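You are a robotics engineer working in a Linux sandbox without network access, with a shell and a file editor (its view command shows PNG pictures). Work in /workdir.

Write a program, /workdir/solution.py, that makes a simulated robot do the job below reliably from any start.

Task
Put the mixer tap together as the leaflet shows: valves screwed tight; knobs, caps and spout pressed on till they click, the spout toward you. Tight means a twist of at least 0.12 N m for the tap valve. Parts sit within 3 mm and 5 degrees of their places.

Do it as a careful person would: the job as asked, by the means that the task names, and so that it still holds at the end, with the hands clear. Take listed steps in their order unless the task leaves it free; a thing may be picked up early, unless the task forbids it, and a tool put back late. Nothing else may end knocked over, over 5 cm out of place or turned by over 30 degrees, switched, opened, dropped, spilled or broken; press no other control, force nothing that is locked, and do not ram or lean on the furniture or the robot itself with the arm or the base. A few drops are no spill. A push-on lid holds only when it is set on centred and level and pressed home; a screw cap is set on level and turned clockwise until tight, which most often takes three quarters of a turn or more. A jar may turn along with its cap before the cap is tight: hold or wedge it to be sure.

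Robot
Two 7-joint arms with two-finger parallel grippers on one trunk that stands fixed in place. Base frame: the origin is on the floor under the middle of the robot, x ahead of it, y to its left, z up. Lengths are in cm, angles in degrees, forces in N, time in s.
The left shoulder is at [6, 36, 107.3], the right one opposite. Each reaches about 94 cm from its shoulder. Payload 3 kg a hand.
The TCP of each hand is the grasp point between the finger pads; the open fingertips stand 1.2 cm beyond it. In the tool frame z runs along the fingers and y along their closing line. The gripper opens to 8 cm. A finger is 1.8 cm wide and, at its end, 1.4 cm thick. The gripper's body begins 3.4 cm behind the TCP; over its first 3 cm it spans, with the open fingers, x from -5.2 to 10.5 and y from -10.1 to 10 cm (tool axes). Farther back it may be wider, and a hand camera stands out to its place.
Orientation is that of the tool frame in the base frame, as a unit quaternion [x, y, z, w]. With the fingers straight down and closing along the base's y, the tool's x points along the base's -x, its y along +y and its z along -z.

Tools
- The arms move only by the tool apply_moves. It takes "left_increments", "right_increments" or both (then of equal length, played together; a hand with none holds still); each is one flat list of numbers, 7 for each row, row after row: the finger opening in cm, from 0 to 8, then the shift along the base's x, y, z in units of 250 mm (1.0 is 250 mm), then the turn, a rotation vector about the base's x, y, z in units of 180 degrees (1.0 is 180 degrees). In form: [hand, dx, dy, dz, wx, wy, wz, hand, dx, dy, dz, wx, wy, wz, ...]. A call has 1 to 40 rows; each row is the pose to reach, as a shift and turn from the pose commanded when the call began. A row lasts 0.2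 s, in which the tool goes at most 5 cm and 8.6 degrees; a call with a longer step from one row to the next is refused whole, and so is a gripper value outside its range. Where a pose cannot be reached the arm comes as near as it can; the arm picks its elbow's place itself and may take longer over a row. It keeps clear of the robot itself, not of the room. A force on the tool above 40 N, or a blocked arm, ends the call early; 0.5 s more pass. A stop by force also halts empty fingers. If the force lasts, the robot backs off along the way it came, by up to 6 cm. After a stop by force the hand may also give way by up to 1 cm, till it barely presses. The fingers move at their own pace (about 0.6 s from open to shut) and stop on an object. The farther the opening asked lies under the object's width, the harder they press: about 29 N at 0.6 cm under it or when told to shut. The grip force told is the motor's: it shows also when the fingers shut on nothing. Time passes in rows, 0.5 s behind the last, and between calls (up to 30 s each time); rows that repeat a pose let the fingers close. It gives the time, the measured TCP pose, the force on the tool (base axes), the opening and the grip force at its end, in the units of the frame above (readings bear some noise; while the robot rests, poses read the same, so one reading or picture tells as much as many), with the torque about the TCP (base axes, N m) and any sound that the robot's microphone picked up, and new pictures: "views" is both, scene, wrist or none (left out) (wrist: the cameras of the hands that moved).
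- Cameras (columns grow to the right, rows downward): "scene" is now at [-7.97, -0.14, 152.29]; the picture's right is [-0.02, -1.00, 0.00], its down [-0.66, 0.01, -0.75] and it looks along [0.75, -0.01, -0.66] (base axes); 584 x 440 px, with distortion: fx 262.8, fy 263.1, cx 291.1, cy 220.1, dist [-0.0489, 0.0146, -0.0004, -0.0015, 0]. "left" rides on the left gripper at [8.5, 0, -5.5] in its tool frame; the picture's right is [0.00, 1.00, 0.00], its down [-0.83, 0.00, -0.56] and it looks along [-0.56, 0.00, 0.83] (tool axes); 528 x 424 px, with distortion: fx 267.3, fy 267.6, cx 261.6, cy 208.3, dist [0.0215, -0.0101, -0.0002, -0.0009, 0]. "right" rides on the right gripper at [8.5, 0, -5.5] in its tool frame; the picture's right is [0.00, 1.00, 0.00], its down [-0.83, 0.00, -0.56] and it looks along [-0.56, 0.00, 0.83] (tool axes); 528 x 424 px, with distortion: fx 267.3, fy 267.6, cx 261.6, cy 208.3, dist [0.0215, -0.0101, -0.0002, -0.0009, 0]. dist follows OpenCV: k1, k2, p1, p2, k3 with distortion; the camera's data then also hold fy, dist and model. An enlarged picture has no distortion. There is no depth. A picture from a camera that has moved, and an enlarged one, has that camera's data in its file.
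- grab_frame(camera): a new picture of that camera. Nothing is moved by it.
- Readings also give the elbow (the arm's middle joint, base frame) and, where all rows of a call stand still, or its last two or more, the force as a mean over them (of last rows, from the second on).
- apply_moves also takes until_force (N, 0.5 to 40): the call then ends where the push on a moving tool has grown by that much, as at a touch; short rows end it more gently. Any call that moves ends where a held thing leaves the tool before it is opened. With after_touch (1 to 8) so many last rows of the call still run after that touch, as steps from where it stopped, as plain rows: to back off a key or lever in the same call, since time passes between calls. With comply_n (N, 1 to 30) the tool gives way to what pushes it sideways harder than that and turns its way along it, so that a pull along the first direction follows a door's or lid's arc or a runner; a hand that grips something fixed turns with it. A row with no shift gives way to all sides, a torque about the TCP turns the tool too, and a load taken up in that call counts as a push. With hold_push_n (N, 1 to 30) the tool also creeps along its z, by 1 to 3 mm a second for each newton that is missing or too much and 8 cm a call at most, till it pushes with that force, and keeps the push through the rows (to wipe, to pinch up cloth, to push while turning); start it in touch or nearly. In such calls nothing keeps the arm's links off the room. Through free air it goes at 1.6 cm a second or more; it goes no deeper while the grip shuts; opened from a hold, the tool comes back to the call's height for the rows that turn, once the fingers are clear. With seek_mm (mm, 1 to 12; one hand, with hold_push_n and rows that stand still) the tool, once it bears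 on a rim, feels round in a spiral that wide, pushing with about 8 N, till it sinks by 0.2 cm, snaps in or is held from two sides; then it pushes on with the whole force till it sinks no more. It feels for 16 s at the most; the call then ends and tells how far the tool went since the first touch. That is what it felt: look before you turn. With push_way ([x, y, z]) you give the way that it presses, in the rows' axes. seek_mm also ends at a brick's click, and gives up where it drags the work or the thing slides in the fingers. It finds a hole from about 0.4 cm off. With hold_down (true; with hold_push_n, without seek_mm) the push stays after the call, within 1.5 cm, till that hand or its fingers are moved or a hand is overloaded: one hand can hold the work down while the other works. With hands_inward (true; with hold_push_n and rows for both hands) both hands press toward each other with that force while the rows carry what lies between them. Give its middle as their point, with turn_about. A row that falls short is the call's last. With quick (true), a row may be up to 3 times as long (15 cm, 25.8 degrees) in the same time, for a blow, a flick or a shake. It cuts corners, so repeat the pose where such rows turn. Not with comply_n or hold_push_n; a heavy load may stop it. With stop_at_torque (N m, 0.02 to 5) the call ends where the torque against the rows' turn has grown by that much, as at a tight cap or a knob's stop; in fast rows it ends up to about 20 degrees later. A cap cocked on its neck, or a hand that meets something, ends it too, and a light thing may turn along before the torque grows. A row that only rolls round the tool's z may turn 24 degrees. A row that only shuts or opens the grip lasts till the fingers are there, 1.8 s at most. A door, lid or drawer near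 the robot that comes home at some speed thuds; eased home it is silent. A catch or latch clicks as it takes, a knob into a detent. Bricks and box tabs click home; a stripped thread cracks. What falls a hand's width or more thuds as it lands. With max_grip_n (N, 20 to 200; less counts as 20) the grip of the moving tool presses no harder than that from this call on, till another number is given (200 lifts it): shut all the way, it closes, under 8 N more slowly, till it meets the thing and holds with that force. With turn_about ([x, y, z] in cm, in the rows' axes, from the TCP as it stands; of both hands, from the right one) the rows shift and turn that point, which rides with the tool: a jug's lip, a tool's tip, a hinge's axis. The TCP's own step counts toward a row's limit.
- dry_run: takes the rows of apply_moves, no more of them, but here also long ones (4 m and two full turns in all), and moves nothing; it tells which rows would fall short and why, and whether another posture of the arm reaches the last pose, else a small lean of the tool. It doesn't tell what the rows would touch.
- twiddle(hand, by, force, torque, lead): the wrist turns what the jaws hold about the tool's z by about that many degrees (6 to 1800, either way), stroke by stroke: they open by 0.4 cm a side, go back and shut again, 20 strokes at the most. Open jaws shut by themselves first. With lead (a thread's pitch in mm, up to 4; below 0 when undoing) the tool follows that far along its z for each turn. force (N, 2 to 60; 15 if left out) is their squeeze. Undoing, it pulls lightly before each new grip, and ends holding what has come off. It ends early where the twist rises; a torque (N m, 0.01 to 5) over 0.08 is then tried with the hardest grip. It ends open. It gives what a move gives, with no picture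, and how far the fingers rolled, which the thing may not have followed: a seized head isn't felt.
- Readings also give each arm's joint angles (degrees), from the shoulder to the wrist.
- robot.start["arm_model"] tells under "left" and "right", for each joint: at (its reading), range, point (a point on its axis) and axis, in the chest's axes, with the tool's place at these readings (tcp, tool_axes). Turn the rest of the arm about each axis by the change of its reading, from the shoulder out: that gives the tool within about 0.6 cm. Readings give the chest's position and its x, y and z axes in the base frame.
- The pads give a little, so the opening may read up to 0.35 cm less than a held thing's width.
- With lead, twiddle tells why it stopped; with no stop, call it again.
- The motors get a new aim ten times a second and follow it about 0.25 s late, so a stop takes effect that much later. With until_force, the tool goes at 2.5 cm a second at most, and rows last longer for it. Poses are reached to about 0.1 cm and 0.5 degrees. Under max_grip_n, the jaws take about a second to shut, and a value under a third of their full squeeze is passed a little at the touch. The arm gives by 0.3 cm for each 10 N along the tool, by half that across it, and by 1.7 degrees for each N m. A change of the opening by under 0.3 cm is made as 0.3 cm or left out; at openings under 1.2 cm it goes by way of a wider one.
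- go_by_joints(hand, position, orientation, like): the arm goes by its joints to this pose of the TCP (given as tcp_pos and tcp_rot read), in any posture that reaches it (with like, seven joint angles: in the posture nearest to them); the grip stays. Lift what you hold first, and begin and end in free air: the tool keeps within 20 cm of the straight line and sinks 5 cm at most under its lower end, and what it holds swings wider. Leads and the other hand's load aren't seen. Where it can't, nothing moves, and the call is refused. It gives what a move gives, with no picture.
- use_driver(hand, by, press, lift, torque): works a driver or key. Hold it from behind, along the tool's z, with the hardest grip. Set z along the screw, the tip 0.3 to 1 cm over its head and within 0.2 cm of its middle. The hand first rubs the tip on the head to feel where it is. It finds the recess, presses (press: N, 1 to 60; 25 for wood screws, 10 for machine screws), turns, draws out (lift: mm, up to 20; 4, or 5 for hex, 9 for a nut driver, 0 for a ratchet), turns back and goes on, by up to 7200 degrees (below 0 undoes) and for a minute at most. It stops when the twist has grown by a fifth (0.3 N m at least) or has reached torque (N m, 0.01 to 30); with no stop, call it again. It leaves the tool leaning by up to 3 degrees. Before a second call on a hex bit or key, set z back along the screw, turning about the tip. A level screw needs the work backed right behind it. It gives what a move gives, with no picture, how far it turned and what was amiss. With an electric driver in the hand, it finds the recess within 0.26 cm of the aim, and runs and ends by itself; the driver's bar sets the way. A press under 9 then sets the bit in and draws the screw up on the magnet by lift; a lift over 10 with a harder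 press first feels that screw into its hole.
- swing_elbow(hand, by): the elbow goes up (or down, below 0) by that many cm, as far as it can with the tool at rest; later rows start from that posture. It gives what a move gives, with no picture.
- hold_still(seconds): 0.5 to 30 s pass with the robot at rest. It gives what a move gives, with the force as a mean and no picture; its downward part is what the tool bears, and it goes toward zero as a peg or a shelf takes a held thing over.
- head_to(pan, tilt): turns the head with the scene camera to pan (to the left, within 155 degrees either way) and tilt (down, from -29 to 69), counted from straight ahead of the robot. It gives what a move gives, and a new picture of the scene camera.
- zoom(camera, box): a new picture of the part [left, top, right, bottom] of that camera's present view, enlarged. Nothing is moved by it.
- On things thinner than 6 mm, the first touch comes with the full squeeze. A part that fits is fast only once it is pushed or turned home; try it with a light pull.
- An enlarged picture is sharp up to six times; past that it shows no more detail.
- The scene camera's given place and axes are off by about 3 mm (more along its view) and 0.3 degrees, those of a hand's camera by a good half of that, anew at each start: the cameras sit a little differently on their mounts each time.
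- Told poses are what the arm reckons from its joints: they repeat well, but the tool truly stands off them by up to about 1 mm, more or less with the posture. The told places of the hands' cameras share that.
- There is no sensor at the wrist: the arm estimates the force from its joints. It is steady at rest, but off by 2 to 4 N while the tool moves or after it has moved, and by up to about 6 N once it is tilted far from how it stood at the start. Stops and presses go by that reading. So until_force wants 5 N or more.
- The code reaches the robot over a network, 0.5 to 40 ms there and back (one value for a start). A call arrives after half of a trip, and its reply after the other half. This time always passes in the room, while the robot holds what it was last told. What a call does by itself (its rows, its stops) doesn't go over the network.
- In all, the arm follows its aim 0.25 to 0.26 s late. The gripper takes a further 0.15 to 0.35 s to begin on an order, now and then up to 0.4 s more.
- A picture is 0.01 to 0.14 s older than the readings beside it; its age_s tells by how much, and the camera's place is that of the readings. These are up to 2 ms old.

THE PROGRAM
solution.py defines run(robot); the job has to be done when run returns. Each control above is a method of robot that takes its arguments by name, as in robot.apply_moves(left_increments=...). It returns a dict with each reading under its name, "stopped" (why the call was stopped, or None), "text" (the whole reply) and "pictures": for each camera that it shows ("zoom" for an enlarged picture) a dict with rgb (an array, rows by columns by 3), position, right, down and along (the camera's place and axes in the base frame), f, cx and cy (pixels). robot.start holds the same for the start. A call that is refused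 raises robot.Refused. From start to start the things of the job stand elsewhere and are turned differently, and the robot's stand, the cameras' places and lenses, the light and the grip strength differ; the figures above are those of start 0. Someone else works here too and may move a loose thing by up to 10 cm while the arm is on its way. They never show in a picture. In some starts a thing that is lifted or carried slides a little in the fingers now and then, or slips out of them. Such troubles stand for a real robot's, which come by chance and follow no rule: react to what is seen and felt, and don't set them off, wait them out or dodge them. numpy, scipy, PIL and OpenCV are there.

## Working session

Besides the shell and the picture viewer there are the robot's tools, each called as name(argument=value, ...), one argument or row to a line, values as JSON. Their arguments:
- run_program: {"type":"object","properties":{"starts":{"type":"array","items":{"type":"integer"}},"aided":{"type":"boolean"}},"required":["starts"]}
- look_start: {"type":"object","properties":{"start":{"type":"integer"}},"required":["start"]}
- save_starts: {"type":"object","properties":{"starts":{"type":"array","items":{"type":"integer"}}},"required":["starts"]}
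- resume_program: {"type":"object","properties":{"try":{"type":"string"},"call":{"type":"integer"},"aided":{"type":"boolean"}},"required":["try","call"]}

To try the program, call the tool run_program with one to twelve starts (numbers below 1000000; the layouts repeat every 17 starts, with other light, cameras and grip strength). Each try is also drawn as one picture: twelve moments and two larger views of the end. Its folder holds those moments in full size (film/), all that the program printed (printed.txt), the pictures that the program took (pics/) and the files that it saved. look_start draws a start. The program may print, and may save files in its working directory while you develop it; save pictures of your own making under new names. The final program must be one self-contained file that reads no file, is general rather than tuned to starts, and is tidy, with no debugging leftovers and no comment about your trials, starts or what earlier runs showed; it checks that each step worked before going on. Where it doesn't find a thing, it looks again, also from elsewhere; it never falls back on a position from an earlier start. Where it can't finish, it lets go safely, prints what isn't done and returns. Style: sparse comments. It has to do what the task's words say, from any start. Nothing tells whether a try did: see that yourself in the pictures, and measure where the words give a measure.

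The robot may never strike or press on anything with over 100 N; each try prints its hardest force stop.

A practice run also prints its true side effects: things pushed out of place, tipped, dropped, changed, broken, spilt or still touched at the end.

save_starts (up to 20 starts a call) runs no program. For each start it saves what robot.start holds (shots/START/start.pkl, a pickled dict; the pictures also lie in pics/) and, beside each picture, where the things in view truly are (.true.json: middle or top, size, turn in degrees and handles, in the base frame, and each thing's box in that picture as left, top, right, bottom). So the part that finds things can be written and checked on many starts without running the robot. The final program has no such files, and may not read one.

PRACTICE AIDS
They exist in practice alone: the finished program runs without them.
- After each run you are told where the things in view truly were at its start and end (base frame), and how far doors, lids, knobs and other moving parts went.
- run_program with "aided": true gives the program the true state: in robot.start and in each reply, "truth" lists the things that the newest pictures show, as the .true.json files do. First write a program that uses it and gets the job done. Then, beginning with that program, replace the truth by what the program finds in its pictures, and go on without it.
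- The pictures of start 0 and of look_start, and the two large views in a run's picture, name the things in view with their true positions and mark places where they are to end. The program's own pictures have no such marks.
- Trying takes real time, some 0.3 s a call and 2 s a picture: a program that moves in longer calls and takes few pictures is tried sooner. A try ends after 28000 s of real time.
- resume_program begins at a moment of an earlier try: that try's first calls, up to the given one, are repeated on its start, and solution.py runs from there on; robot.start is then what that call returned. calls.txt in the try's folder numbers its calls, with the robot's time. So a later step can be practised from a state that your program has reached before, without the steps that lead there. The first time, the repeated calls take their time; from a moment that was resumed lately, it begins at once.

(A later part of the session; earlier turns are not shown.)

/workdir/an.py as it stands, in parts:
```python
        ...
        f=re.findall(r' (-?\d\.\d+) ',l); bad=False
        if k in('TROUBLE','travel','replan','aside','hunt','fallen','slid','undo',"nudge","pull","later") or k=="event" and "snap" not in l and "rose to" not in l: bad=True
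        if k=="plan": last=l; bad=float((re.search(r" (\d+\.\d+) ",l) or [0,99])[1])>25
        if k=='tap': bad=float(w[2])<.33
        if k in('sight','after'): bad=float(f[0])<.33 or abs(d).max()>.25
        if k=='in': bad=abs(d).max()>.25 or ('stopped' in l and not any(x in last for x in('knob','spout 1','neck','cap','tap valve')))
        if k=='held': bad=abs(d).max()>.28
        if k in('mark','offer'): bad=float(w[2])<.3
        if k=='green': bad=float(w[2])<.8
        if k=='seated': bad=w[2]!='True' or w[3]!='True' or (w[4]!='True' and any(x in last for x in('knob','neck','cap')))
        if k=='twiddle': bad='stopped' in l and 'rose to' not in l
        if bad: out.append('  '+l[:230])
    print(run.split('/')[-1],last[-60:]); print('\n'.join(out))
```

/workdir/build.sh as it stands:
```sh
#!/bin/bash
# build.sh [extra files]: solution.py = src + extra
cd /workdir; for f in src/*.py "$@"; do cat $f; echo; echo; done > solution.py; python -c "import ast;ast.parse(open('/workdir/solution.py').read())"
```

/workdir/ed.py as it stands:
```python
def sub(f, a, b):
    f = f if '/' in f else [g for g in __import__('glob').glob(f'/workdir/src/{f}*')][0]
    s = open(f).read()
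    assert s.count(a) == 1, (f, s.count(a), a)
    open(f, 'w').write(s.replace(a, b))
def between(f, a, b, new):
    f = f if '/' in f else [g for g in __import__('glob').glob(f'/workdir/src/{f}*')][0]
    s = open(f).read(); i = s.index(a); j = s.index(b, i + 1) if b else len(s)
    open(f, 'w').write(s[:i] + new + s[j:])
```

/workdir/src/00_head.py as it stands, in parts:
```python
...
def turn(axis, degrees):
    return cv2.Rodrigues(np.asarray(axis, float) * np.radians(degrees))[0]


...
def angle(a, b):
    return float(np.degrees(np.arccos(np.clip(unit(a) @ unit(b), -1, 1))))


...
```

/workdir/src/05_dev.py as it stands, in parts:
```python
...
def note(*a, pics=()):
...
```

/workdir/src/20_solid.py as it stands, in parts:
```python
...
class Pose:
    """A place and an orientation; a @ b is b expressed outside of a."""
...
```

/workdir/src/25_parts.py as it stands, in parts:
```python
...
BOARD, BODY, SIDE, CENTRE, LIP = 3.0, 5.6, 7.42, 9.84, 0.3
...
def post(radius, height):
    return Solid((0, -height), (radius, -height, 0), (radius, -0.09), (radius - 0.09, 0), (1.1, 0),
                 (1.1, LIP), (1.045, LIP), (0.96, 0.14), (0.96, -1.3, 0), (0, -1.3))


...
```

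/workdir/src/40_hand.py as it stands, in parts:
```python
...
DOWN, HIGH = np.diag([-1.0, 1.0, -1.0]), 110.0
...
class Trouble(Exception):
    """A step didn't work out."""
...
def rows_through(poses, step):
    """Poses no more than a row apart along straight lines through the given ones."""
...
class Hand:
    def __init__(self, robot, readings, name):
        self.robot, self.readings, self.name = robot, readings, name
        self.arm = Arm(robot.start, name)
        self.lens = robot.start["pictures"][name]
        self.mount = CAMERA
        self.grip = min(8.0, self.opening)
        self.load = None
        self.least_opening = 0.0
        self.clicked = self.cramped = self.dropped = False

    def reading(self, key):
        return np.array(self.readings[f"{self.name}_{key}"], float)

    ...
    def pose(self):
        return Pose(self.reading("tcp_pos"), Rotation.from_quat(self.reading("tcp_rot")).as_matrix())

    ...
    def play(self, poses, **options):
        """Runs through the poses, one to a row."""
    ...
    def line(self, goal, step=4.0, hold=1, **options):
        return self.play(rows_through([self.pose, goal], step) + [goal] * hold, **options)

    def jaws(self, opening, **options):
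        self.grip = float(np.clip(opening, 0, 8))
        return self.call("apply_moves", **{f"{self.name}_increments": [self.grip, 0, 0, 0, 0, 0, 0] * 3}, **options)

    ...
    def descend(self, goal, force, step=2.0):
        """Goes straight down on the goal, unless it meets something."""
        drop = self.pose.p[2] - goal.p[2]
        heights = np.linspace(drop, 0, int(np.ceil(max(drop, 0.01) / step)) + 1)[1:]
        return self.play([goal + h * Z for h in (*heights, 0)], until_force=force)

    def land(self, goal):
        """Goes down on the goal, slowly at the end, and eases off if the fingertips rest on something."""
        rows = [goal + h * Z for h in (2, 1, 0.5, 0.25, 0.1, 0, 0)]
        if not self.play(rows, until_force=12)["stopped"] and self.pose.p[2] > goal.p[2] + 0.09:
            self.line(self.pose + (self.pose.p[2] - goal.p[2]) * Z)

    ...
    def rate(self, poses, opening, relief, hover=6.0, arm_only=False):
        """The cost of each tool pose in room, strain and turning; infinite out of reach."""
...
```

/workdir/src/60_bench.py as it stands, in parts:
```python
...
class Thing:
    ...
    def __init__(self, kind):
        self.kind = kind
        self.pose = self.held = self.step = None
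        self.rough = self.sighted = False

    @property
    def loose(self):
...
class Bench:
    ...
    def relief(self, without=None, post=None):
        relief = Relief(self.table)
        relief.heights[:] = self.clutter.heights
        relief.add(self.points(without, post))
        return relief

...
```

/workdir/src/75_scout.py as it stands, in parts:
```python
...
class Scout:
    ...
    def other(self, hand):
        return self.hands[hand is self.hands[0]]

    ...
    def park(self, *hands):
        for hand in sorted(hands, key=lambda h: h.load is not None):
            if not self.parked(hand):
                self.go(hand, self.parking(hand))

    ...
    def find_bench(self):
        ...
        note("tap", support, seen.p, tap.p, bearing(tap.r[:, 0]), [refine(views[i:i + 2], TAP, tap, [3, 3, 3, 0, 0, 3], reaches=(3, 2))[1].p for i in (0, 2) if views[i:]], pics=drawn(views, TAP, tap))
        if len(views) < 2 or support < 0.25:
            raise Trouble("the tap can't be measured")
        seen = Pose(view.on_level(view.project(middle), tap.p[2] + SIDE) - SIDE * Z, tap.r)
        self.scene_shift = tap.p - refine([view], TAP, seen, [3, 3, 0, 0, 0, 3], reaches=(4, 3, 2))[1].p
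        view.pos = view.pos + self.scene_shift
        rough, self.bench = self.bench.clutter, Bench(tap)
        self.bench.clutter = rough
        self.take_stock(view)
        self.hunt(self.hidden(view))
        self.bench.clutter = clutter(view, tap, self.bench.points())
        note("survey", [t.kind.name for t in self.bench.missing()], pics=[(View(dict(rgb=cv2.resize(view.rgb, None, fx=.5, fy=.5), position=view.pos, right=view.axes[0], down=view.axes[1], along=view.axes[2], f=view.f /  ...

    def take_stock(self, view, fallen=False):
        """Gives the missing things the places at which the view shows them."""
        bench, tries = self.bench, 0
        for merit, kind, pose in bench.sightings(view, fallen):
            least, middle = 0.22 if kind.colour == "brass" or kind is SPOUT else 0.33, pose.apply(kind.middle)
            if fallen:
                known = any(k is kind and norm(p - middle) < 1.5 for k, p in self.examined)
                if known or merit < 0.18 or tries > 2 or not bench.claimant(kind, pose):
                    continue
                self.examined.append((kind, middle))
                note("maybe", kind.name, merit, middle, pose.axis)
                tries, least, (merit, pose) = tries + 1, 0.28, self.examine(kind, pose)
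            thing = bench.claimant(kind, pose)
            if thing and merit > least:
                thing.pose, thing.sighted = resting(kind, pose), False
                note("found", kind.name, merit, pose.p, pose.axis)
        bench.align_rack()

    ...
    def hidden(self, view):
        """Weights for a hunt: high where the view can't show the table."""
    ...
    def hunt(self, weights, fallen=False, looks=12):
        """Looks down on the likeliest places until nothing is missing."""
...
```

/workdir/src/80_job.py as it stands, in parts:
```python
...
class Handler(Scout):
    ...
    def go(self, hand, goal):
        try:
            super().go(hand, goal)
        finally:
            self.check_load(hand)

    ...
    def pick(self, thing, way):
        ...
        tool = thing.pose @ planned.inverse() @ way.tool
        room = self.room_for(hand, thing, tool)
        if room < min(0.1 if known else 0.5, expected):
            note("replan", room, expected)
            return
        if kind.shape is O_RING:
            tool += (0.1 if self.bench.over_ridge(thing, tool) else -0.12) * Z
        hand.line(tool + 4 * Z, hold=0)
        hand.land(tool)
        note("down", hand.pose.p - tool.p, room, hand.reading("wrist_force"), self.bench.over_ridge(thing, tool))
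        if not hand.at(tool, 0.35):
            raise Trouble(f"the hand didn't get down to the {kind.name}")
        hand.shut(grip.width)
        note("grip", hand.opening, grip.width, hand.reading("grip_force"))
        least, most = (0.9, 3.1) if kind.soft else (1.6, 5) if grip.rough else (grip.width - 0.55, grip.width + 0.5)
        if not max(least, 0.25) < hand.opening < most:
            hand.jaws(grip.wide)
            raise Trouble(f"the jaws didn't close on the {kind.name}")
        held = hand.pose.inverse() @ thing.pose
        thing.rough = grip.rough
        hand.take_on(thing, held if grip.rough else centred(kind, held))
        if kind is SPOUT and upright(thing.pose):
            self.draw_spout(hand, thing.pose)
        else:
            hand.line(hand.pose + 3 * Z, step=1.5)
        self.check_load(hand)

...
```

```bash
cd /workdir && python - <<'EOF'
from ed import *
sub('40','''        self.least_opening = 0.0
''','''        self.least_opening = self.height_error = 0.0
''')
sub('40','''        return Pose(self.reading("tcp_pos"), Rotation.from_quat(self.reading("tcp_rot")).as_matrix())''',
'''        rot = Rotation.from_quat(self.reading("tcp_rot")).as_matrix()
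        return Pose(self.reading("tcp_pos") - self.height_error * Z, rot)''')
sub('75','''    def take_stock(self''','''    def feel_height(self, hand):
        """Touches a post with the shut fingertips, to set right how high the hand reckons it is."""
        tools = [self.bench.post(side) @ Pose((LIP + 1.2 + 0.014 * tilt) * Z, turn(Z, a) @ turn(Y, tilt) @ DOWN)
                 for tilt in (0, 5) for side in POSTS for a in range(0, 360, 30)]
        cost = hand.rate([t + 2 * Z for t in tools], 0, self.bench.relief()) + [angle(t.axis, -Z) for t in tools]
        if cost.min() < 30:
            tool, hand.grip = tools[cost.argmin()], 0.0
            self.park(self.other(hand))
            self.go(hand, tool + 3 * Z)
            hand.jaws(0)
            for depth in (0.25, 0.5, 0.75):
                hand.descend(tool + 0.5 * Z, 12) if depth < 0.5 else None
                hand.play(rows_through([hand.pose, tool + -depth * Z], 0.1) + [tool + -depth * Z])
                error = hand.pose.p[2] - tool.p[2]
                note("feel", hand.name, angle(tool.axis, -Z), depth, error, hand.reading("wrist_force"), self.bench.table + error)
                if error + depth > 0.15:
                    hand.height_error += error
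                    break
            hand.line(hand.pose + 4 * Z)
            hand.grip = 8.0

    def take_stock(self''')
sub('75','''            for depth in (0.25, 0.5, 0.75):
                hand.descend(tool + 0.5 * Z, 12) if depth < 0.5 else None
''','''            hand.line(tool + 0.6 * Z, step=1)
            for depth in (0.25, 0.5, 0.75):
''')
sub('75','''        self.take_stock(view)
        self.hunt(self.hidden(view))
''','''        self.take_stock(view)
        for hand in self.hands[::-1]:
            self.feel_height(hand)
        self.hunt(self.hidden(view))
''')
sub('60','''        self.rough = self.sighted = False
''','''        self.rough = self.sighted = False
        self.misses = 0
''')
sub('80','''        hand.land(tool)
''','''        hand.land(tool + -0.1 * min(thing.misses, 2) * Z)
''')
sub('80','''            hand.jaws(grip.wide)
            raise Trouble(f"the jaws didn't close on the {kind.name}")
''','''            thing.misses += 1
            hand.jaws(grip.wide)
            raise Trouble(f"the jaws didn't close on the {kind.name}")
''')
s=open('an.py').read()
s=s.replace("""        if k=='green'""","""        if k=='feel': bad=True
        if k=='rack': bad=float(w[2])>.15 or float(w[3])<.3
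        if k=='green'""").replace("out.append('  '+l[:230])","out.append('  '+short(l))").replace("# an.py","""def short(l):
    l=re.sub(r"'stops so far: \\d+, the hardest at \\d+ N',? ?",'',l); l=re.sub(r'the force on the tool changed by as much as was asked.*?got','UNTIL',l)
    l=re.sub(r'\\(the readings are from.*?measured one|; the commanded pose is now the measured one|mb=\\d+ | real=\\d+ cpu=\\d+| q=\\[.*?\\]','',l); l=re.sub(r"\\[.stopped in row.*?['\\"]\\] (?=\\[)",'',l) if ' event ' in l else l
    return re.sub(r'(\\.\\d\\d)\\d+',r'\\1',l)[:150]
# an.py""").replace("if k in('sight','after'): bad=float(f[0])<.33 or abs(d).max()>.25","if k in('sight','after'): bad=float(f[0])<.3 or abs(d).max()>.33").replace("'hunt',","").replace("'slid',","").replace(',"later")',')').replace("bad=abs(d).max()>.28","bad=abs(d).max()>.4").replace("bad=abs(d).max()>.25 or ('stopped'","bad=abs(d).max()>.33 or ('stopped'")
open('an.py','w').write(s)
EOF
./build.sh; python an.py 031_start22 | head -5
```

```text
031_start22 left', 0.0, False) q=[0, -8] mb=568 t=1323 real=1714 cpu=401
  33 aside tap valve 35.23
  44 aside tap knob 21.85
  160 event right apply_moves stopped in row 3 (right hand): the held thing left the tool [60.99 -5.48 78.69] 0.0
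  161 TROUBLE the tap valve slipped out of the hand
```

run_program(
  starts=[21,11,7,10,12,14],
  aided=true,
)

```text
start 21: the program ran to its end; ended at 1291 s after 530 calls; force stops 0; side effects: none; picture: runs/035_start21/film.png
truly, at the start (base frame, cm): valve seal middle [75.8, -24.3, 76.4], turned 171.0 degrees; valve seal middle [80.7, -25.1, 76.4], turned 171.0 degrees; spout ring middle [85.7, -25.9, 76.4], turned 171.0 degrees; spout collar middle [73.5, 21.7, 74.6], turned -116.0 degrees; flow insert middle [79.8, 24.4, 74.8], turned -170.0 degrees; washer jumper middle [84.6, -8.0, 75.4], turned -14.0 degrees; valve shroud middle [80.5, 18.6, 76.1], turned -92.0 degrees; washer jumper middle [72.8, -14.3, 75.4], turned 174.0 degrees; valve shroud middle [88.5, 10.2, 76.1], turned -9.0 degrees; tap valve middle [84.5, 30.5, 75.1], turned -117.0 degrees; tap knob middle [62.8, 13.4, 75.5], turned 17.0 degrees; red index cap middle [65.2, 24.0, 74.8], turned -82.0 degrees; tap valve middle [67.7, 2.6, 75.1], turned 134.0 degrees; tap knob middle [69.8, 30.6, 75.5], turned 42.0 degrees; blue index cap middle [78.3, -11.2, 74.8], turned -15.0 degrees; swan-neck spout middle [94.8, -27.4, 83.1], turned 81.0 degrees
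truly, at the end (base frame, cm): valve seal middle [76.0, 12.5, 81.6], turned -168.0 degrees; valve seal middle [76.0, -2.7, 81.6], turned -136.0 degrees; spout ring middle [76.0, 5.0, 84.0], turned -165.0 degrees; spout collar middle [76.0, 4.9, 80.2], turned -131.0 degrees; flow insert middle [76.0, 5.0, 80.6], turned 175.0 degrees; valve shroud middle [76.0, 12.6, 81.7], turned -92.0 degrees; washer jumper middle [75.9, 12.6, 81.6], turned -173.0 degrees; valve shroud middle [76.0, -2.6, 81.7], turned 36.0 degrees; tap valve middle [76.0, -2.6, 83.3], turned 77.0 degrees; tap knob middle [76.0, -2.6, 85.6], turned -58.0 degrees; red index cap middle [76.0, 12.6, 87.3], turned -81.0 degrees; tap valve middle [76.0, 12.6, 83.3], turned -149.0 degrees; tap knob middle [76.0, 12.6, 85.5], turned 57.0 degrees; blue index cap middle [76.0, -2.6, 87.3], turned -15.0 degrees; swan-neck spout middle [71.7, 5.0, 90.0], turned -90.0 degrees; igniter button cap middle [61.0, 65.6, 75.6], turned 180.0 degrees
Trying again: the tap valve slipped out of the hand.
Trying again: the tap valve slipped out of the hand.
The tap is assembled.

start 11: the program ran to its end; ended at 1261 s after 535 calls; force stops 1, the hardest at 40 N; side effects: none; picture: runs/035_start11/film.png
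truly, at the start (base frame, cm): valve seal middle [62.0, -24.4, 76.4], turned -171.0 degrees; valve seal middle [67.0, -23.6, 76.4], turned -171.0 degrees; spout ring middle [71.9, -22.9, 76.4], turned -171.0 degrees; spout collar middle [61.6, -7.5, 74.6], turned -95.0 degrees; flow insert middle [68.4, -10.4, 74.8], turned -55.0 degrees; washer jumper middle [62.8, 15.6, 75.4], turned 13.0 degrees; valve shroud middle [87.8, 20.1, 76.1], turned 152.0 degrees; washer jumper middle [67.4, 8.6, 75.4], turned 75.0 degrees; valve shroud middle [83.0, 5.4, 76.1], turned -69.0 degrees; tap valve middle [61.8, 32.4, 75.1], turned -79.0 degrees; tap knob middle [78.6, 24.6, 75.5], turned -176.0 degrees; red index cap middle [63.5, 20.2, 74.8], turned 68.0 degrees; tap valve middle [61.6, 4.4, 75.1], turned -38.0 degrees; tap knob middle [71.8, 35.1, 75.5], turned -140.0 degrees; blue index cap middle [85.3, -1.4, 74.8], turned -44.0 degrees; swan-neck spout middle [81.1, -21.5, 83.1], turned 99.0 degrees
truly, at the end (base frame, cm): spout ring middle [76.0, 5.0, 84.0], turned -165.0 degrees; spout collar middle [76.0, 4.9, 80.2], turned -65.0 degrees; flow insert middle [76.0, 5.0, 80.6], turned -40.0 degrees; washer jumper middle [76.0, 12.5, 81.6], turned 27.0 degrees; valve shroud middle [76.1, -2.6, 81.7], turned 108.0 degrees; washer jumper middle [75.9, -2.6, 81.6], turned 60.0 degrees; valve shroud middle [76.0, 12.6, 81.7], turned -135.0 degrees; tap valve middle [76.0, 12.6, 83.3], turned -149.0 degrees; tap knob middle [76.0, 12.6, 85.6], turned -176.0 degrees; red index cap middle [76.0, 12.6, 87.3], turned 56.0 degrees; tap valve middle [76.0, -2.6, 83.3], turned 90.0 degrees; tap knob middle [76.0, -2.6, 85.5], turned -140.0 degrees; blue index cap middle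 [76.0, -2.6, 87.3], turned -173.0 degrees; swan-neck spout middle [71.7, 5.0, 90.0], turned -90.0 degrees; igniter button cap middle [61.0, 65.6, 75.6], turned 180.0 degrees; hob knob middle [61.2, 55.2, 75.2], turned -110.0 degrees
Trying again: the tap knob doesn't go on.
The tap is assembled.

start 7: the program ran to its end; ended at 1592 s after 596 calls; force stops 0; side effects: none; picture: runs/035_start7/film.png
truly, at the start (base frame, cm): valve seal middle [65.7, -21.3, 76.4], turned 166.0 degrees; valve seal middle [70.6, -22.5, 76.4], turned 166.0 degrees; spout ring middle [75.5, -23.7, 76.4], turned 166.0 degrees; spout collar middle [68.2, -11.0, 74.6], turned 11.0 degrees; flow insert middle [68.1, 33.8, 74.8], turned 31.0 degrees; washer jumper middle [61.6, 33.2, 75.4], turned -77.0 degrees; valve shroud middle [81.8, 19.3, 76.1], turned 1.0 degrees; washer jumper middle [84.4, -1.4, 75.4], turned -11.0 degrees; valve shroud middle [57.9, -28.3, 76.1], turned 169.0 degrees; tap valve middle [60.8, 44.5, 75.1], turned -41.0 degrees; tap knob middle [75.2, 29.6, 75.5], turned 140.0 degrees; red index cap middle [66.8, 8.0, 74.8], turned 108.0 degrees; tap valve middle [78.3, -11.6, 75.1], turned 77.0 degrees; tap knob middle [64.4, 0.8, 75.5], turned 59.0 degrees; blue index cap middle [87.1, -8.9, 74.8], turned 11.0 degrees; swan-neck spout middle [84.5, -25.8, 83.1], turned 76.0 degrees
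truly, at the end (base frame, cm): spout ring middle [76.0, 5.0, 84.0], turned -163.0 degrees; spout collar middle [76.0, 5.0, 80.2], turned 26.0 degrees; flow insert middle [76.1, 5.0, 80.6], turned 13.0 degrees; washer jumper middle [76.0, 12.6, 81.6], turned -91.0 degrees; valve shroud middle [76.1, 12.6, 81.7], turned 1.0 degrees; washer jumper middle [76.0, -2.7, 81.6], turned -13.0 degrees; valve shroud middle [76.0, -2.6, 81.7], turned -176.0 degrees; tap valve middle [76.0, -2.6, 83.3], turned -117.0 degrees; tap knob middle [76.0, 12.6, 85.5], turned 109.0 degrees; red index cap middle [76.0, 12.6, 87.3], turned 107.0 degrees; tap valve middle [76.0, 12.6, 83.3], turned -167.0 degrees; tap knob middle [76.0, -2.6, 85.6], turned -76.0 degrees; blue index cap middle [76.0, -2.6, 87.4], turned 25.0 degrees; swan-neck spout middle [71.7, 5.0, 90.0], turned -90.0 degrees; igniter button cap middle [61.0, 65.6, 75.6], turned 180.0 degrees; hob knob middle [61.2, 55.2, 75.2], turned -110.0 degrees
Trying again: the jaws didn't close on the washer jumper.
Trying again: the washer jumper is no longer where it was.
Trying again: the tap valve slipped out of the hand.
Trying again: the tap valve slipped out of the hand.
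Trying again: the tap knob slipped out of the hand.
Trying again: the tap knob is no longer where it was.
The tap is assembled.

start 10: the program ran to its end; ended at 1059 s after 481 calls; force stops 0; side effects: none; picture: runs/035_start10/film.png
truly, at the start (base frame, cm): valve seal middle [46.3, -1.9, 76.4], turned 138.0 degrees; valve seal middle [50.0, -5.3, 76.4], turned 138.0 degrees; spout ring middle [53.7, -8.7, 76.4], turned 138.0 degrees; spout collar middle [76.5, 14.6, 74.6], turned 13.0 degrees; flow insert middle [55.8, 26.5, 74.8], turned 175.0 degrees; washer jumper middle [67.3, 36.2, 75.4], turned -167.0 degrees; valve shroud middle [71.2, 47.9, 76.1], turned -10.0 degrees; washer jumper middle [65.6, 6.5, 75.4], turned 166.0 degrees; valve shroud middle [52.1, 6.7, 76.1], turned 95.0 degrees; tap valve middle [83.5, 28.8, 75.1], turned 119.0 degrees; tap knob middle [92.2, 34.3, 75.5], turned -56.0 degrees; red index cap middle [58.6, 32.3, 74.8], turned -79.0 degrees; tap valve middle [62.4, 0.9, 75.1], turned 79.0 degrees; tap knob middle [81.8, 41.0, 75.5], turned 131.0 degrees; blue index cap middle [31.1, 6.5, 74.8], turned 55.0 degrees; swan-neck spout middle [60.6, -14.9, 83.1], turned 48.0 degrees
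truly, at the end (base frame, cm): spout collar middle [64.4, 20.5, 80.2], turned 12.0 degrees; flow insert middle [64.3, 20.5, 80.6], turned 176.0 degrees; washer jumper middle [69.7, 26.0, 81.6], turned 178.0 degrees; valve shroud middle [69.8, 25.8, 81.7], turned -25.0 degrees; washer jumper middle [58.9, 15.1, 81.6], turned 166.0 degrees; valve shroud middle [58.9, 15.1, 81.7], turned 95.0 degrees; tap valve middle [59.0, 15.1, 83.3], turned 51.0 degrees; tap knob middle [59.0, 15.1, 85.6], turned -41.0 degrees; red index cap middle [69.7, 25.9, 87.3], turned -78.0 degrees; tap valve middle [69.7, 25.9, 83.3], turned -89.0 degrees; tap knob middle [69.7, 25.9, 85.5], turned 130.0 degrees; blue index cap middle [59.0, 15.1, 87.3], turned 11.0 degrees; swan-neck spout middle [61.4, 23.6, 90.0], turned -136.0 degrees; leaflet middle [70.8, -58.1, 87.3], turned 45.0 degrees
Trying again: the hand didn't get down to the tap knob.
Trying again: the hand didn't get down to the tap knob.
Trying again: the hand didn't get down to the tap knob.
Trying again: the hand didn't get down to the tap knob.
The tap is assembled.

start 12: the program ran to its end; ended at 1308 s after 526 calls; force stops 1, the hardest at 40 N; side effects: none; picture: runs/035_start12/film.png
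truly, at the start (base frame, cm): valve seal middle [68.9, -17.1, 76.4], turned -170.0 degrees; valve seal middle [73.9, -16.2, 76.4], turned -170.0 degrees; spout ring middle [78.8, -15.4, 76.4], turned -170.0 degrees; spout collar middle [65.4, 32.1, 74.6], turned -110.0 degrees; flow insert middle [88.7, 7.0, 74.8], turned -94.0 degrees; washer jumper middle [69.7, 43.6, 75.4], turned 65.0 degrees; valve shroud middle [59.7, 20.8, 76.1], turned -25.0 degrees; washer jumper middle [62.2, -7.3, 75.4], turned 80.0 degrees; valve shroud middle [82.0, -2.6, 76.1], turned 132.0 degrees; tap valve middle [84.5, 45.7, 75.1], turned 159.0 degrees; tap knob middle [84.6, 30.2, 75.5], turned 123.0 degrees; red index cap middle [68.4, 19.4, 74.8], turned -49.0 degrees; tap valve middle [63.1, 9.1, 75.1], turned -84.0 degrees; tap knob middle [75.1, 37.4, 75.5], turned -105.0 degrees; blue index cap middle [64.6, -0.2, 74.8], turned 69.0 degrees; swan-neck spout middle [87.9, -13.8, 83.1], turned 100.0 degrees
truly, at the end (base frame, cm): valve seal middle [76.0, 7.4, 81.6], turned 100.0 degrees; spout ring middle [76.0, 15.0, 84.0], turned -133.0 degrees; spout collar middle [75.9, 15.0, 80.2], turned -110.0 degrees; washer jumper middle [76.0, 7.4, 81.6], turned 20.0 degrees; valve shroud middle [76.0, 22.6, 81.7], turned -10.0 degrees; washer jumper middle [76.0, 22.7, 81.6], turned 110.0 degrees; valve shroud middle [76.1, 7.4, 81.7], turned -170.0 degrees; tap valve middle [76.0, 7.4, 83.3], turned -139.0 degrees; tap knob middle [76.0, 7.4, 85.5], turned 63.0 degrees; red index cap middle [76.0, 22.6, 87.3], turned -40.0 degrees; tap valve middle [76.0, 22.6, 83.3], turned -105.0 degrees; tap knob middle [76.0, 22.6, 85.5], turned -120.0 degrees; blue index cap middle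 [76.0, 7.4, 87.3], turned 79.0 degrees; swan-neck spout middle [71.7, 15.0, 90.0], turned -90.0 degrees; hob knob middle [61.2, 65.2, 75.2], turned -110.0 degrees
Trying again: the tap valve slipped out of the hand.
Trying again: the valve seal slipped out of the hand.
The tap is assembled.

start 14: the program ran to its end; ended at 1072 s after 459 calls; force stops 0; side effects: none; picture: runs/035_start14/film.png
truly, at the start (base frame, cm): valve seal middle [37.3, 5.2, 76.4], turned 135.0 degrees; valve seal middle [40.8, 1.6, 76.4], turned 135.0 degrees; spout ring middle [44.3, -1.9, 76.4], turned 135.0 degrees; spout collar middle [63.5, 6.2, 74.6], turned 52.0 degrees; flow insert middle [42.4, 17.4, 74.8], turned 10.0 degrees; washer jumper middle [51.7, 20.1, 75.4], turned 12.0 degrees; valve shroud middle [77.7, 14.7, 76.1], turned 175.0 degrees; washer jumper middle [49.7, 5.1, 75.4], turned -134.0 degrees; valve shroud middle [36.5, 15.1, 76.1], turned -57.0 degrees; tap valve middle [84.3, 36.7, 75.1], turned 63.0 degrees; tap knob middle [78.7, 30.9, 75.5], turned 159.0 degrees; red index cap middle [65.4, 43.0, 74.8], turned 136.0 degrees; tap valve middle [55.2, 26.0, 75.1], turned -173.0 degrees; tap knob middle [62.2, 35.2, 75.5], turned 30.0 degrees; blue index cap middle [69.3, 9.7, 74.8], turned 37.0 degrees; swan-neck spout middle [50.9, -8.5, 83.1], turned 45.0 degrees
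truly, at the end (base frame, cm): spout ring middle [64.3, 20.5, 84.0], turned 165.0 degrees; spout collar middle [64.4, 20.5, 80.2], turned 66.0 degrees; washer jumper middle [58.9, 15.2, 81.6], turned 13.0 degrees; valve shroud middle [59.0, 15.1, 81.7], turned 145.0 degrees; washer jumper middle [69.7, 25.9, 81.6], turned -90.0 degrees; valve shroud middle [69.8, 25.9, 81.7], turned -57.0 degrees; tap valve middle [59.0, 15.1, 83.3], turned 30.0 degrees; tap knob middle [59.0, 15.1, 85.5], turned 145.0 degrees; red index cap middle [69.7, 25.9, 87.3], turned 121.0 degrees; tap valve middle [69.7, 25.9, 83.3], turned -105.0 degrees; tap knob middle [69.7, 25.9, 85.5], turned 0.0 degrees; blue index cap middle [59.0, 15.1, 87.3], turned 52.0 degrees; swan-neck spout middle [61.3, 23.5, 90.0], turned -135.0 degrees; leaflet middle [70.8, -58.1, 87.3], turned 45.0 degrees
Trying again: the tap valve slipped out of the hand.
The tap is assembled.
```

```bash
cd /workdir && ls && wc -l src/*.py && python an.py 035 | head -250
```

```text
__pycache__
an.py
build.sh
dev.py
ed.py
geo.py
lib0.py
mont.py
no.py
notes.txt
ov.py
ov.txt
pics
runs
sh.py
shots
solution.py
src
start0
sv
t1.py
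t10.py
t11.py
t12.py
t13.py
t14.py
t15.py
t16.py
t17.py
t18.py
t19.py
t2.py
t3.py
t4.py
t5.py
t6.py
t7.py
t8.py
t9.py
taps.pkl
tmp
x1.py
x2.py
x3.py
x4.py
x5.py
x6.py
x7.py
x8.py
    48 src/00_head.py
    26 src/05_dev.py
   154 src/10_view.py
   215 src/20_solid.py
    45 src/22_fit.py
   119 src/25_parts.py
   136 src/27_find.py
   107 src/30_arm.py
   124 src/35_room.py
   274 src/40_hand.py
   115 src/50_grips.py
   159 src/60_bench.py
   195 src/70_plan.py
   197 src/75_scout.py
   232 src/80_job.py
   178 src/85_fitter.py
   165 src/90_job.py
  2489 total
035_start10 left', 45.0, False) q=[0, 23] mb=654 t=982 real=1190 cpu=210
  32 feel right 0.0 0.25 -0.07 [-0.5 -0.7 1.8] 74.02
  37 feel left 0.0 0.25 -0.12 [-2.3 1.2 5.1] 73.97
  38 feel left 0.0 0.5 -0.13 [-5.4 2.2 10.4] 73.96
  43 aside tap valve 32.68
  217 event left apply_moves stopped in row 6 (left hand): the arm was blocked (forearm on something outside) ['the left forearm leant on something, up 
  219 TROUBLE the hand didn't get down to the tap knob
  225 TROUBLE the hand didn't get down to the tap knob
  229 TROUBLE the hand didn't get down to the tap knob
  233 TROUBLE the hand didn't get down to the tap knob
  283 rack -1.0 -1.0
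  286 mark 0.0 [0. 0. 0.]
  290 mark 0.0 [0. 0. 0.]
  294 mark 0.0 [0. 0. 0.]
035_start11 99999999981, False) q=[0, 3] mb=571 t=1209 real=1427 cpu=317
  28 feel right 0.0 0.25 -0.09 [-2.7 -0.1 2.5] 73.97
  33 feel left 0.0 0.25 -0.05 [-0.5 2.8 3.5] 74.01
  41 aside valve shroud 23.39
  50 aside blue index cap 51.68
  122 event left apply_moves stopped in row 1 (left hand): the force on the tool passed its limit at 40 N  [62.7 12.49 75.30] 1.31
  197 plan tap valve 29.26 ('left', 116.09, True) t=775
  282 TROUBLE the tap knob doesn't go on
  328 rack 0.19 0.34
035_start12 'left', 0.0, False) q=[0, 3] mb=569 t=1243 real=1433 cpu=333
  28 feel right 5.0 0.25 0.08 [-1. -1.9 4.5] 74.03
  33 feel left 0.0 0.25 0.10 [-2.3 1. 4.3] 74.05
  38 aside tap valve 33.01
  46 event right apply_moves stopped in row 10 (right hand): the held thing left the tool [62.54 8.9 82.43] 0.0
  47 travel ['stopped in row 10 (right hand): the held thing left the tool'] [1.05 1.94 4.01] [42.3 49.9 -3.6 79.3 -3.5 54. -38.7]
  48 TROUBLE the tap valve slipped out of the hand
  51 fallen tap valve 0.42 [68.57 12.00 75.04] 108.22 TRUE d[0.03 -0.01 0.05] tilt 108
  116 event right apply_moves stopped in row 16 (right hand): the held thing left the tool [76.09 7.43 86.45] 0.0
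  117 travel ['stopped in row 16 (right hand): the held thing left the tool'] [0.02 -0.02 0.03] [28.1 70.6 9. 37.5 -7.7 66.5 -11.4]
  118 TROUBLE the valve seal slipped out of the hand
  127 fallen valve seal 0.40 [83.56 14.64 74.19] 0.0 TRUE d[0.04 0.06 0.01] tilt 180
  130 plan valve seal 32.11 ('left', 4.78, False) t=459
  132 replan 0.12 0.25
  134 plan valve seal 31.97 ('left', 5.74, False) t=492
  161 event left apply_moves stopped in row 1 (left hand): the force on the tool passed its limit at 40 N  [61.06 -7.66 75.16] 3.69
  195 plan tap valve 34.56 ('left', 106.23, True) t=778
  335 after swan-neck spout 0.38 0.84 [-0.08 -0.02 -2.19] [-0.01 -0.00 1.] TRUE d[0.29 0.06 0.66] tilt 0
035_start14 left', 0.0, False) q=[-1, 2] mb=845 t=1007 real=1248 cpu=251
  29 feel right 0.0 0.25 0.09 [0. -1.3 6.] 74.03
  34 feel left 0.0 0.25 -0.00 [-1.8 -1.9 8.7] 73.93
  41 aside tap valve 31.61
  46 aside blue index cap 14.83
  162 event left apply_moves stopped in row 28 (left hand): the held thing left the tool ['heard: thud', 'stopped in row 28 (left hand): the held thing 
  163 travel ['heard: thud', 'stopped in row 28 (left hand): the held thing left the tool'] [2.73 0.40 3.53] [-78. 61.8 68.6 134.2 28.2 43.5 -114.9]
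  164 TROUBLE the tap valve slipped out of the hand
  171 fallen tap valve 0.40 [48.10 26.59 75.09] 108.22 TRUE d[-0. 0. 0.] tilt 108
  278 rack 0.21 0.53
  282 in [] [-0.03 0.06 -1.61] -1.65 [0.6 -2.4 0.8] TRUE d[0.16 -0.09 0.35] tilt 0
  285 after swan-neck spout 0.44 1.0 [-0.09 0.03 -1.92] [0.00 0.00 1.] TRUE d[0.19 -0.09 0.34] tilt 0
035_start21 eft', 0.0, False) q=[0, -18] mb=630 t=1226 real=1468 cpu=368
  28 feel right 0.0 0.25 0.00 [3.7 -0.3 4.2] 74.01
  33 feel left 0.0 0.25 0.03 [-3.1 2.6 6.4] 74.04
  38 aside tap valve 34.18
  147 event right apply_moves stopped in row 3 (right hand): the held thing left the tool [61.01 -7.09 78.57] 0.0
  148 TROUBLE the tap valve slipped out of the hand
  151 fallen tap valve 0.43 [63.29 -9.32 75.05] 108.22 TRUE d[0.01 -0.07 0.05] tilt 108
  159 event right apply_moves stopped in row 5 (right hand): the held thing left the tool ['heard: thud', 'stopped in row 5 (right hand): the held thing
  160 travel ['heard: thud', 'stopped in row 5 (right hand): the held thing left the tool'] [-0.00 0.07 -0.02] [-57.9 51.5 68.4 129.1 87.7 8.7 -157.7]
  161 TROUBLE the tap valve slipped out of the hand
  166 fallen tap valve 0.44 [62.47 -19.01 75.05] 108.22 TRUE d[0.03 0.02 0.05] tilt 108
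  303 rack 0.16 0.44
035_start7 9999999981, False) q=[0, 2] mb=557 t=1536 real=2772 cpu=1534
  29 feel right 0.0 0.25 0.01 [-3. 0.4 5.4] 74.05
  34 feel left 0.0 0.25 -0.03 [-2. -0.4 4.1] 74.0
  39 aside blue index cap 14.71
  88 plan washer jumper 43.65 ('right', 18.85, False) t=275
  96 TROUBLE the jaws didn't close on the washer jumper
  99 plan washer jumper 43.06 ('right', 19.05, False) t=311
  100 sight washer jumper 0.02 [84.47 -0.27 74.01] [0.12 1.10 0.] [0. 0. 1.] TRUE d[1.72 -10.13 -0.07] tilt 0
  101 TROUBLE the washer jumper is no longer where it was
  106 fallen washer jumper 0.59 [86.16 -10.38 75.50] 0.0 TRUE d[0.04 -0.02 -0.1] tilt 0
  180 plan tap valve 36.21 ('left', 105.14, True) t=641
  193 event left apply_moves stopped in row 9 (left hand): the held thing left the tool [63.47 17.76 83.00] 0.0
  194 travel ['stopped in row 9 (left hand): the held thing left the tool'] [2.44 24.77 -8.03] [-18.2 44.9 37.5 99.2 -14.6 61.9 -47.3]
  195 TROUBLE the tap valve slipped out of the hand
  200 fallen tap valve 0.44 [64.21 15.63 75.17] 108.10 TRUE d[-0.01 0.07 -0.08] tilt 108
  206 event left apply_moves stopped in row 3 (left hand): the held thing left the tool [64.37 15.68 78.59] 0.0
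  207 TROUBLE the tap valve slipped out of the hand
  210 fallen tap valve 0.42 [64.16 15.48 75.19] 108.22 TRUE d[0.04 0.02 -0.1] tilt 108
  288 event right apply_moves stopped in row 5 (right hand): the held thing left the tool [67.43 -0.02 86.64] 0.0
  289 travel ['stopped in row 5 (right hand): the held thing left the tool'] [-8.58 2.60 -3.38] [28.5 42.3 2.4 86.8 -2.2 51. -2.4]
  290 TROUBLE the tap knob slipped out of the hand
  293 fallen tap knob 0.47 [66.85 -3.57 76.29] 90.0 TRUE d[0.05 -0.03 -0.1] tilt 90
  297 plan tap knob 55.92 ('left', 89.55, True) t=1184
  306 plan tap knob 36.71 ('left', 132.0, False) t=1279
  307 sight tap knob 0.18 [61.27 27.24 76.25] [0.25 -0.18 -0.00] [0.10 0.99 -0.] TRUE d[1.66 -0.09 -0.06] tilt 90
  308 TROUBLE the tap knob is no longer where it was
  311 fallen tap knob 0.54 [63.07 28.71 76.35] 90.0 TRUE d[0.03 -0.01 -0.16] tilt 90
  313 plan tap knob 36.03 ('left', 119.99, False) t=1337
  369 rack 0.15 0.44
```

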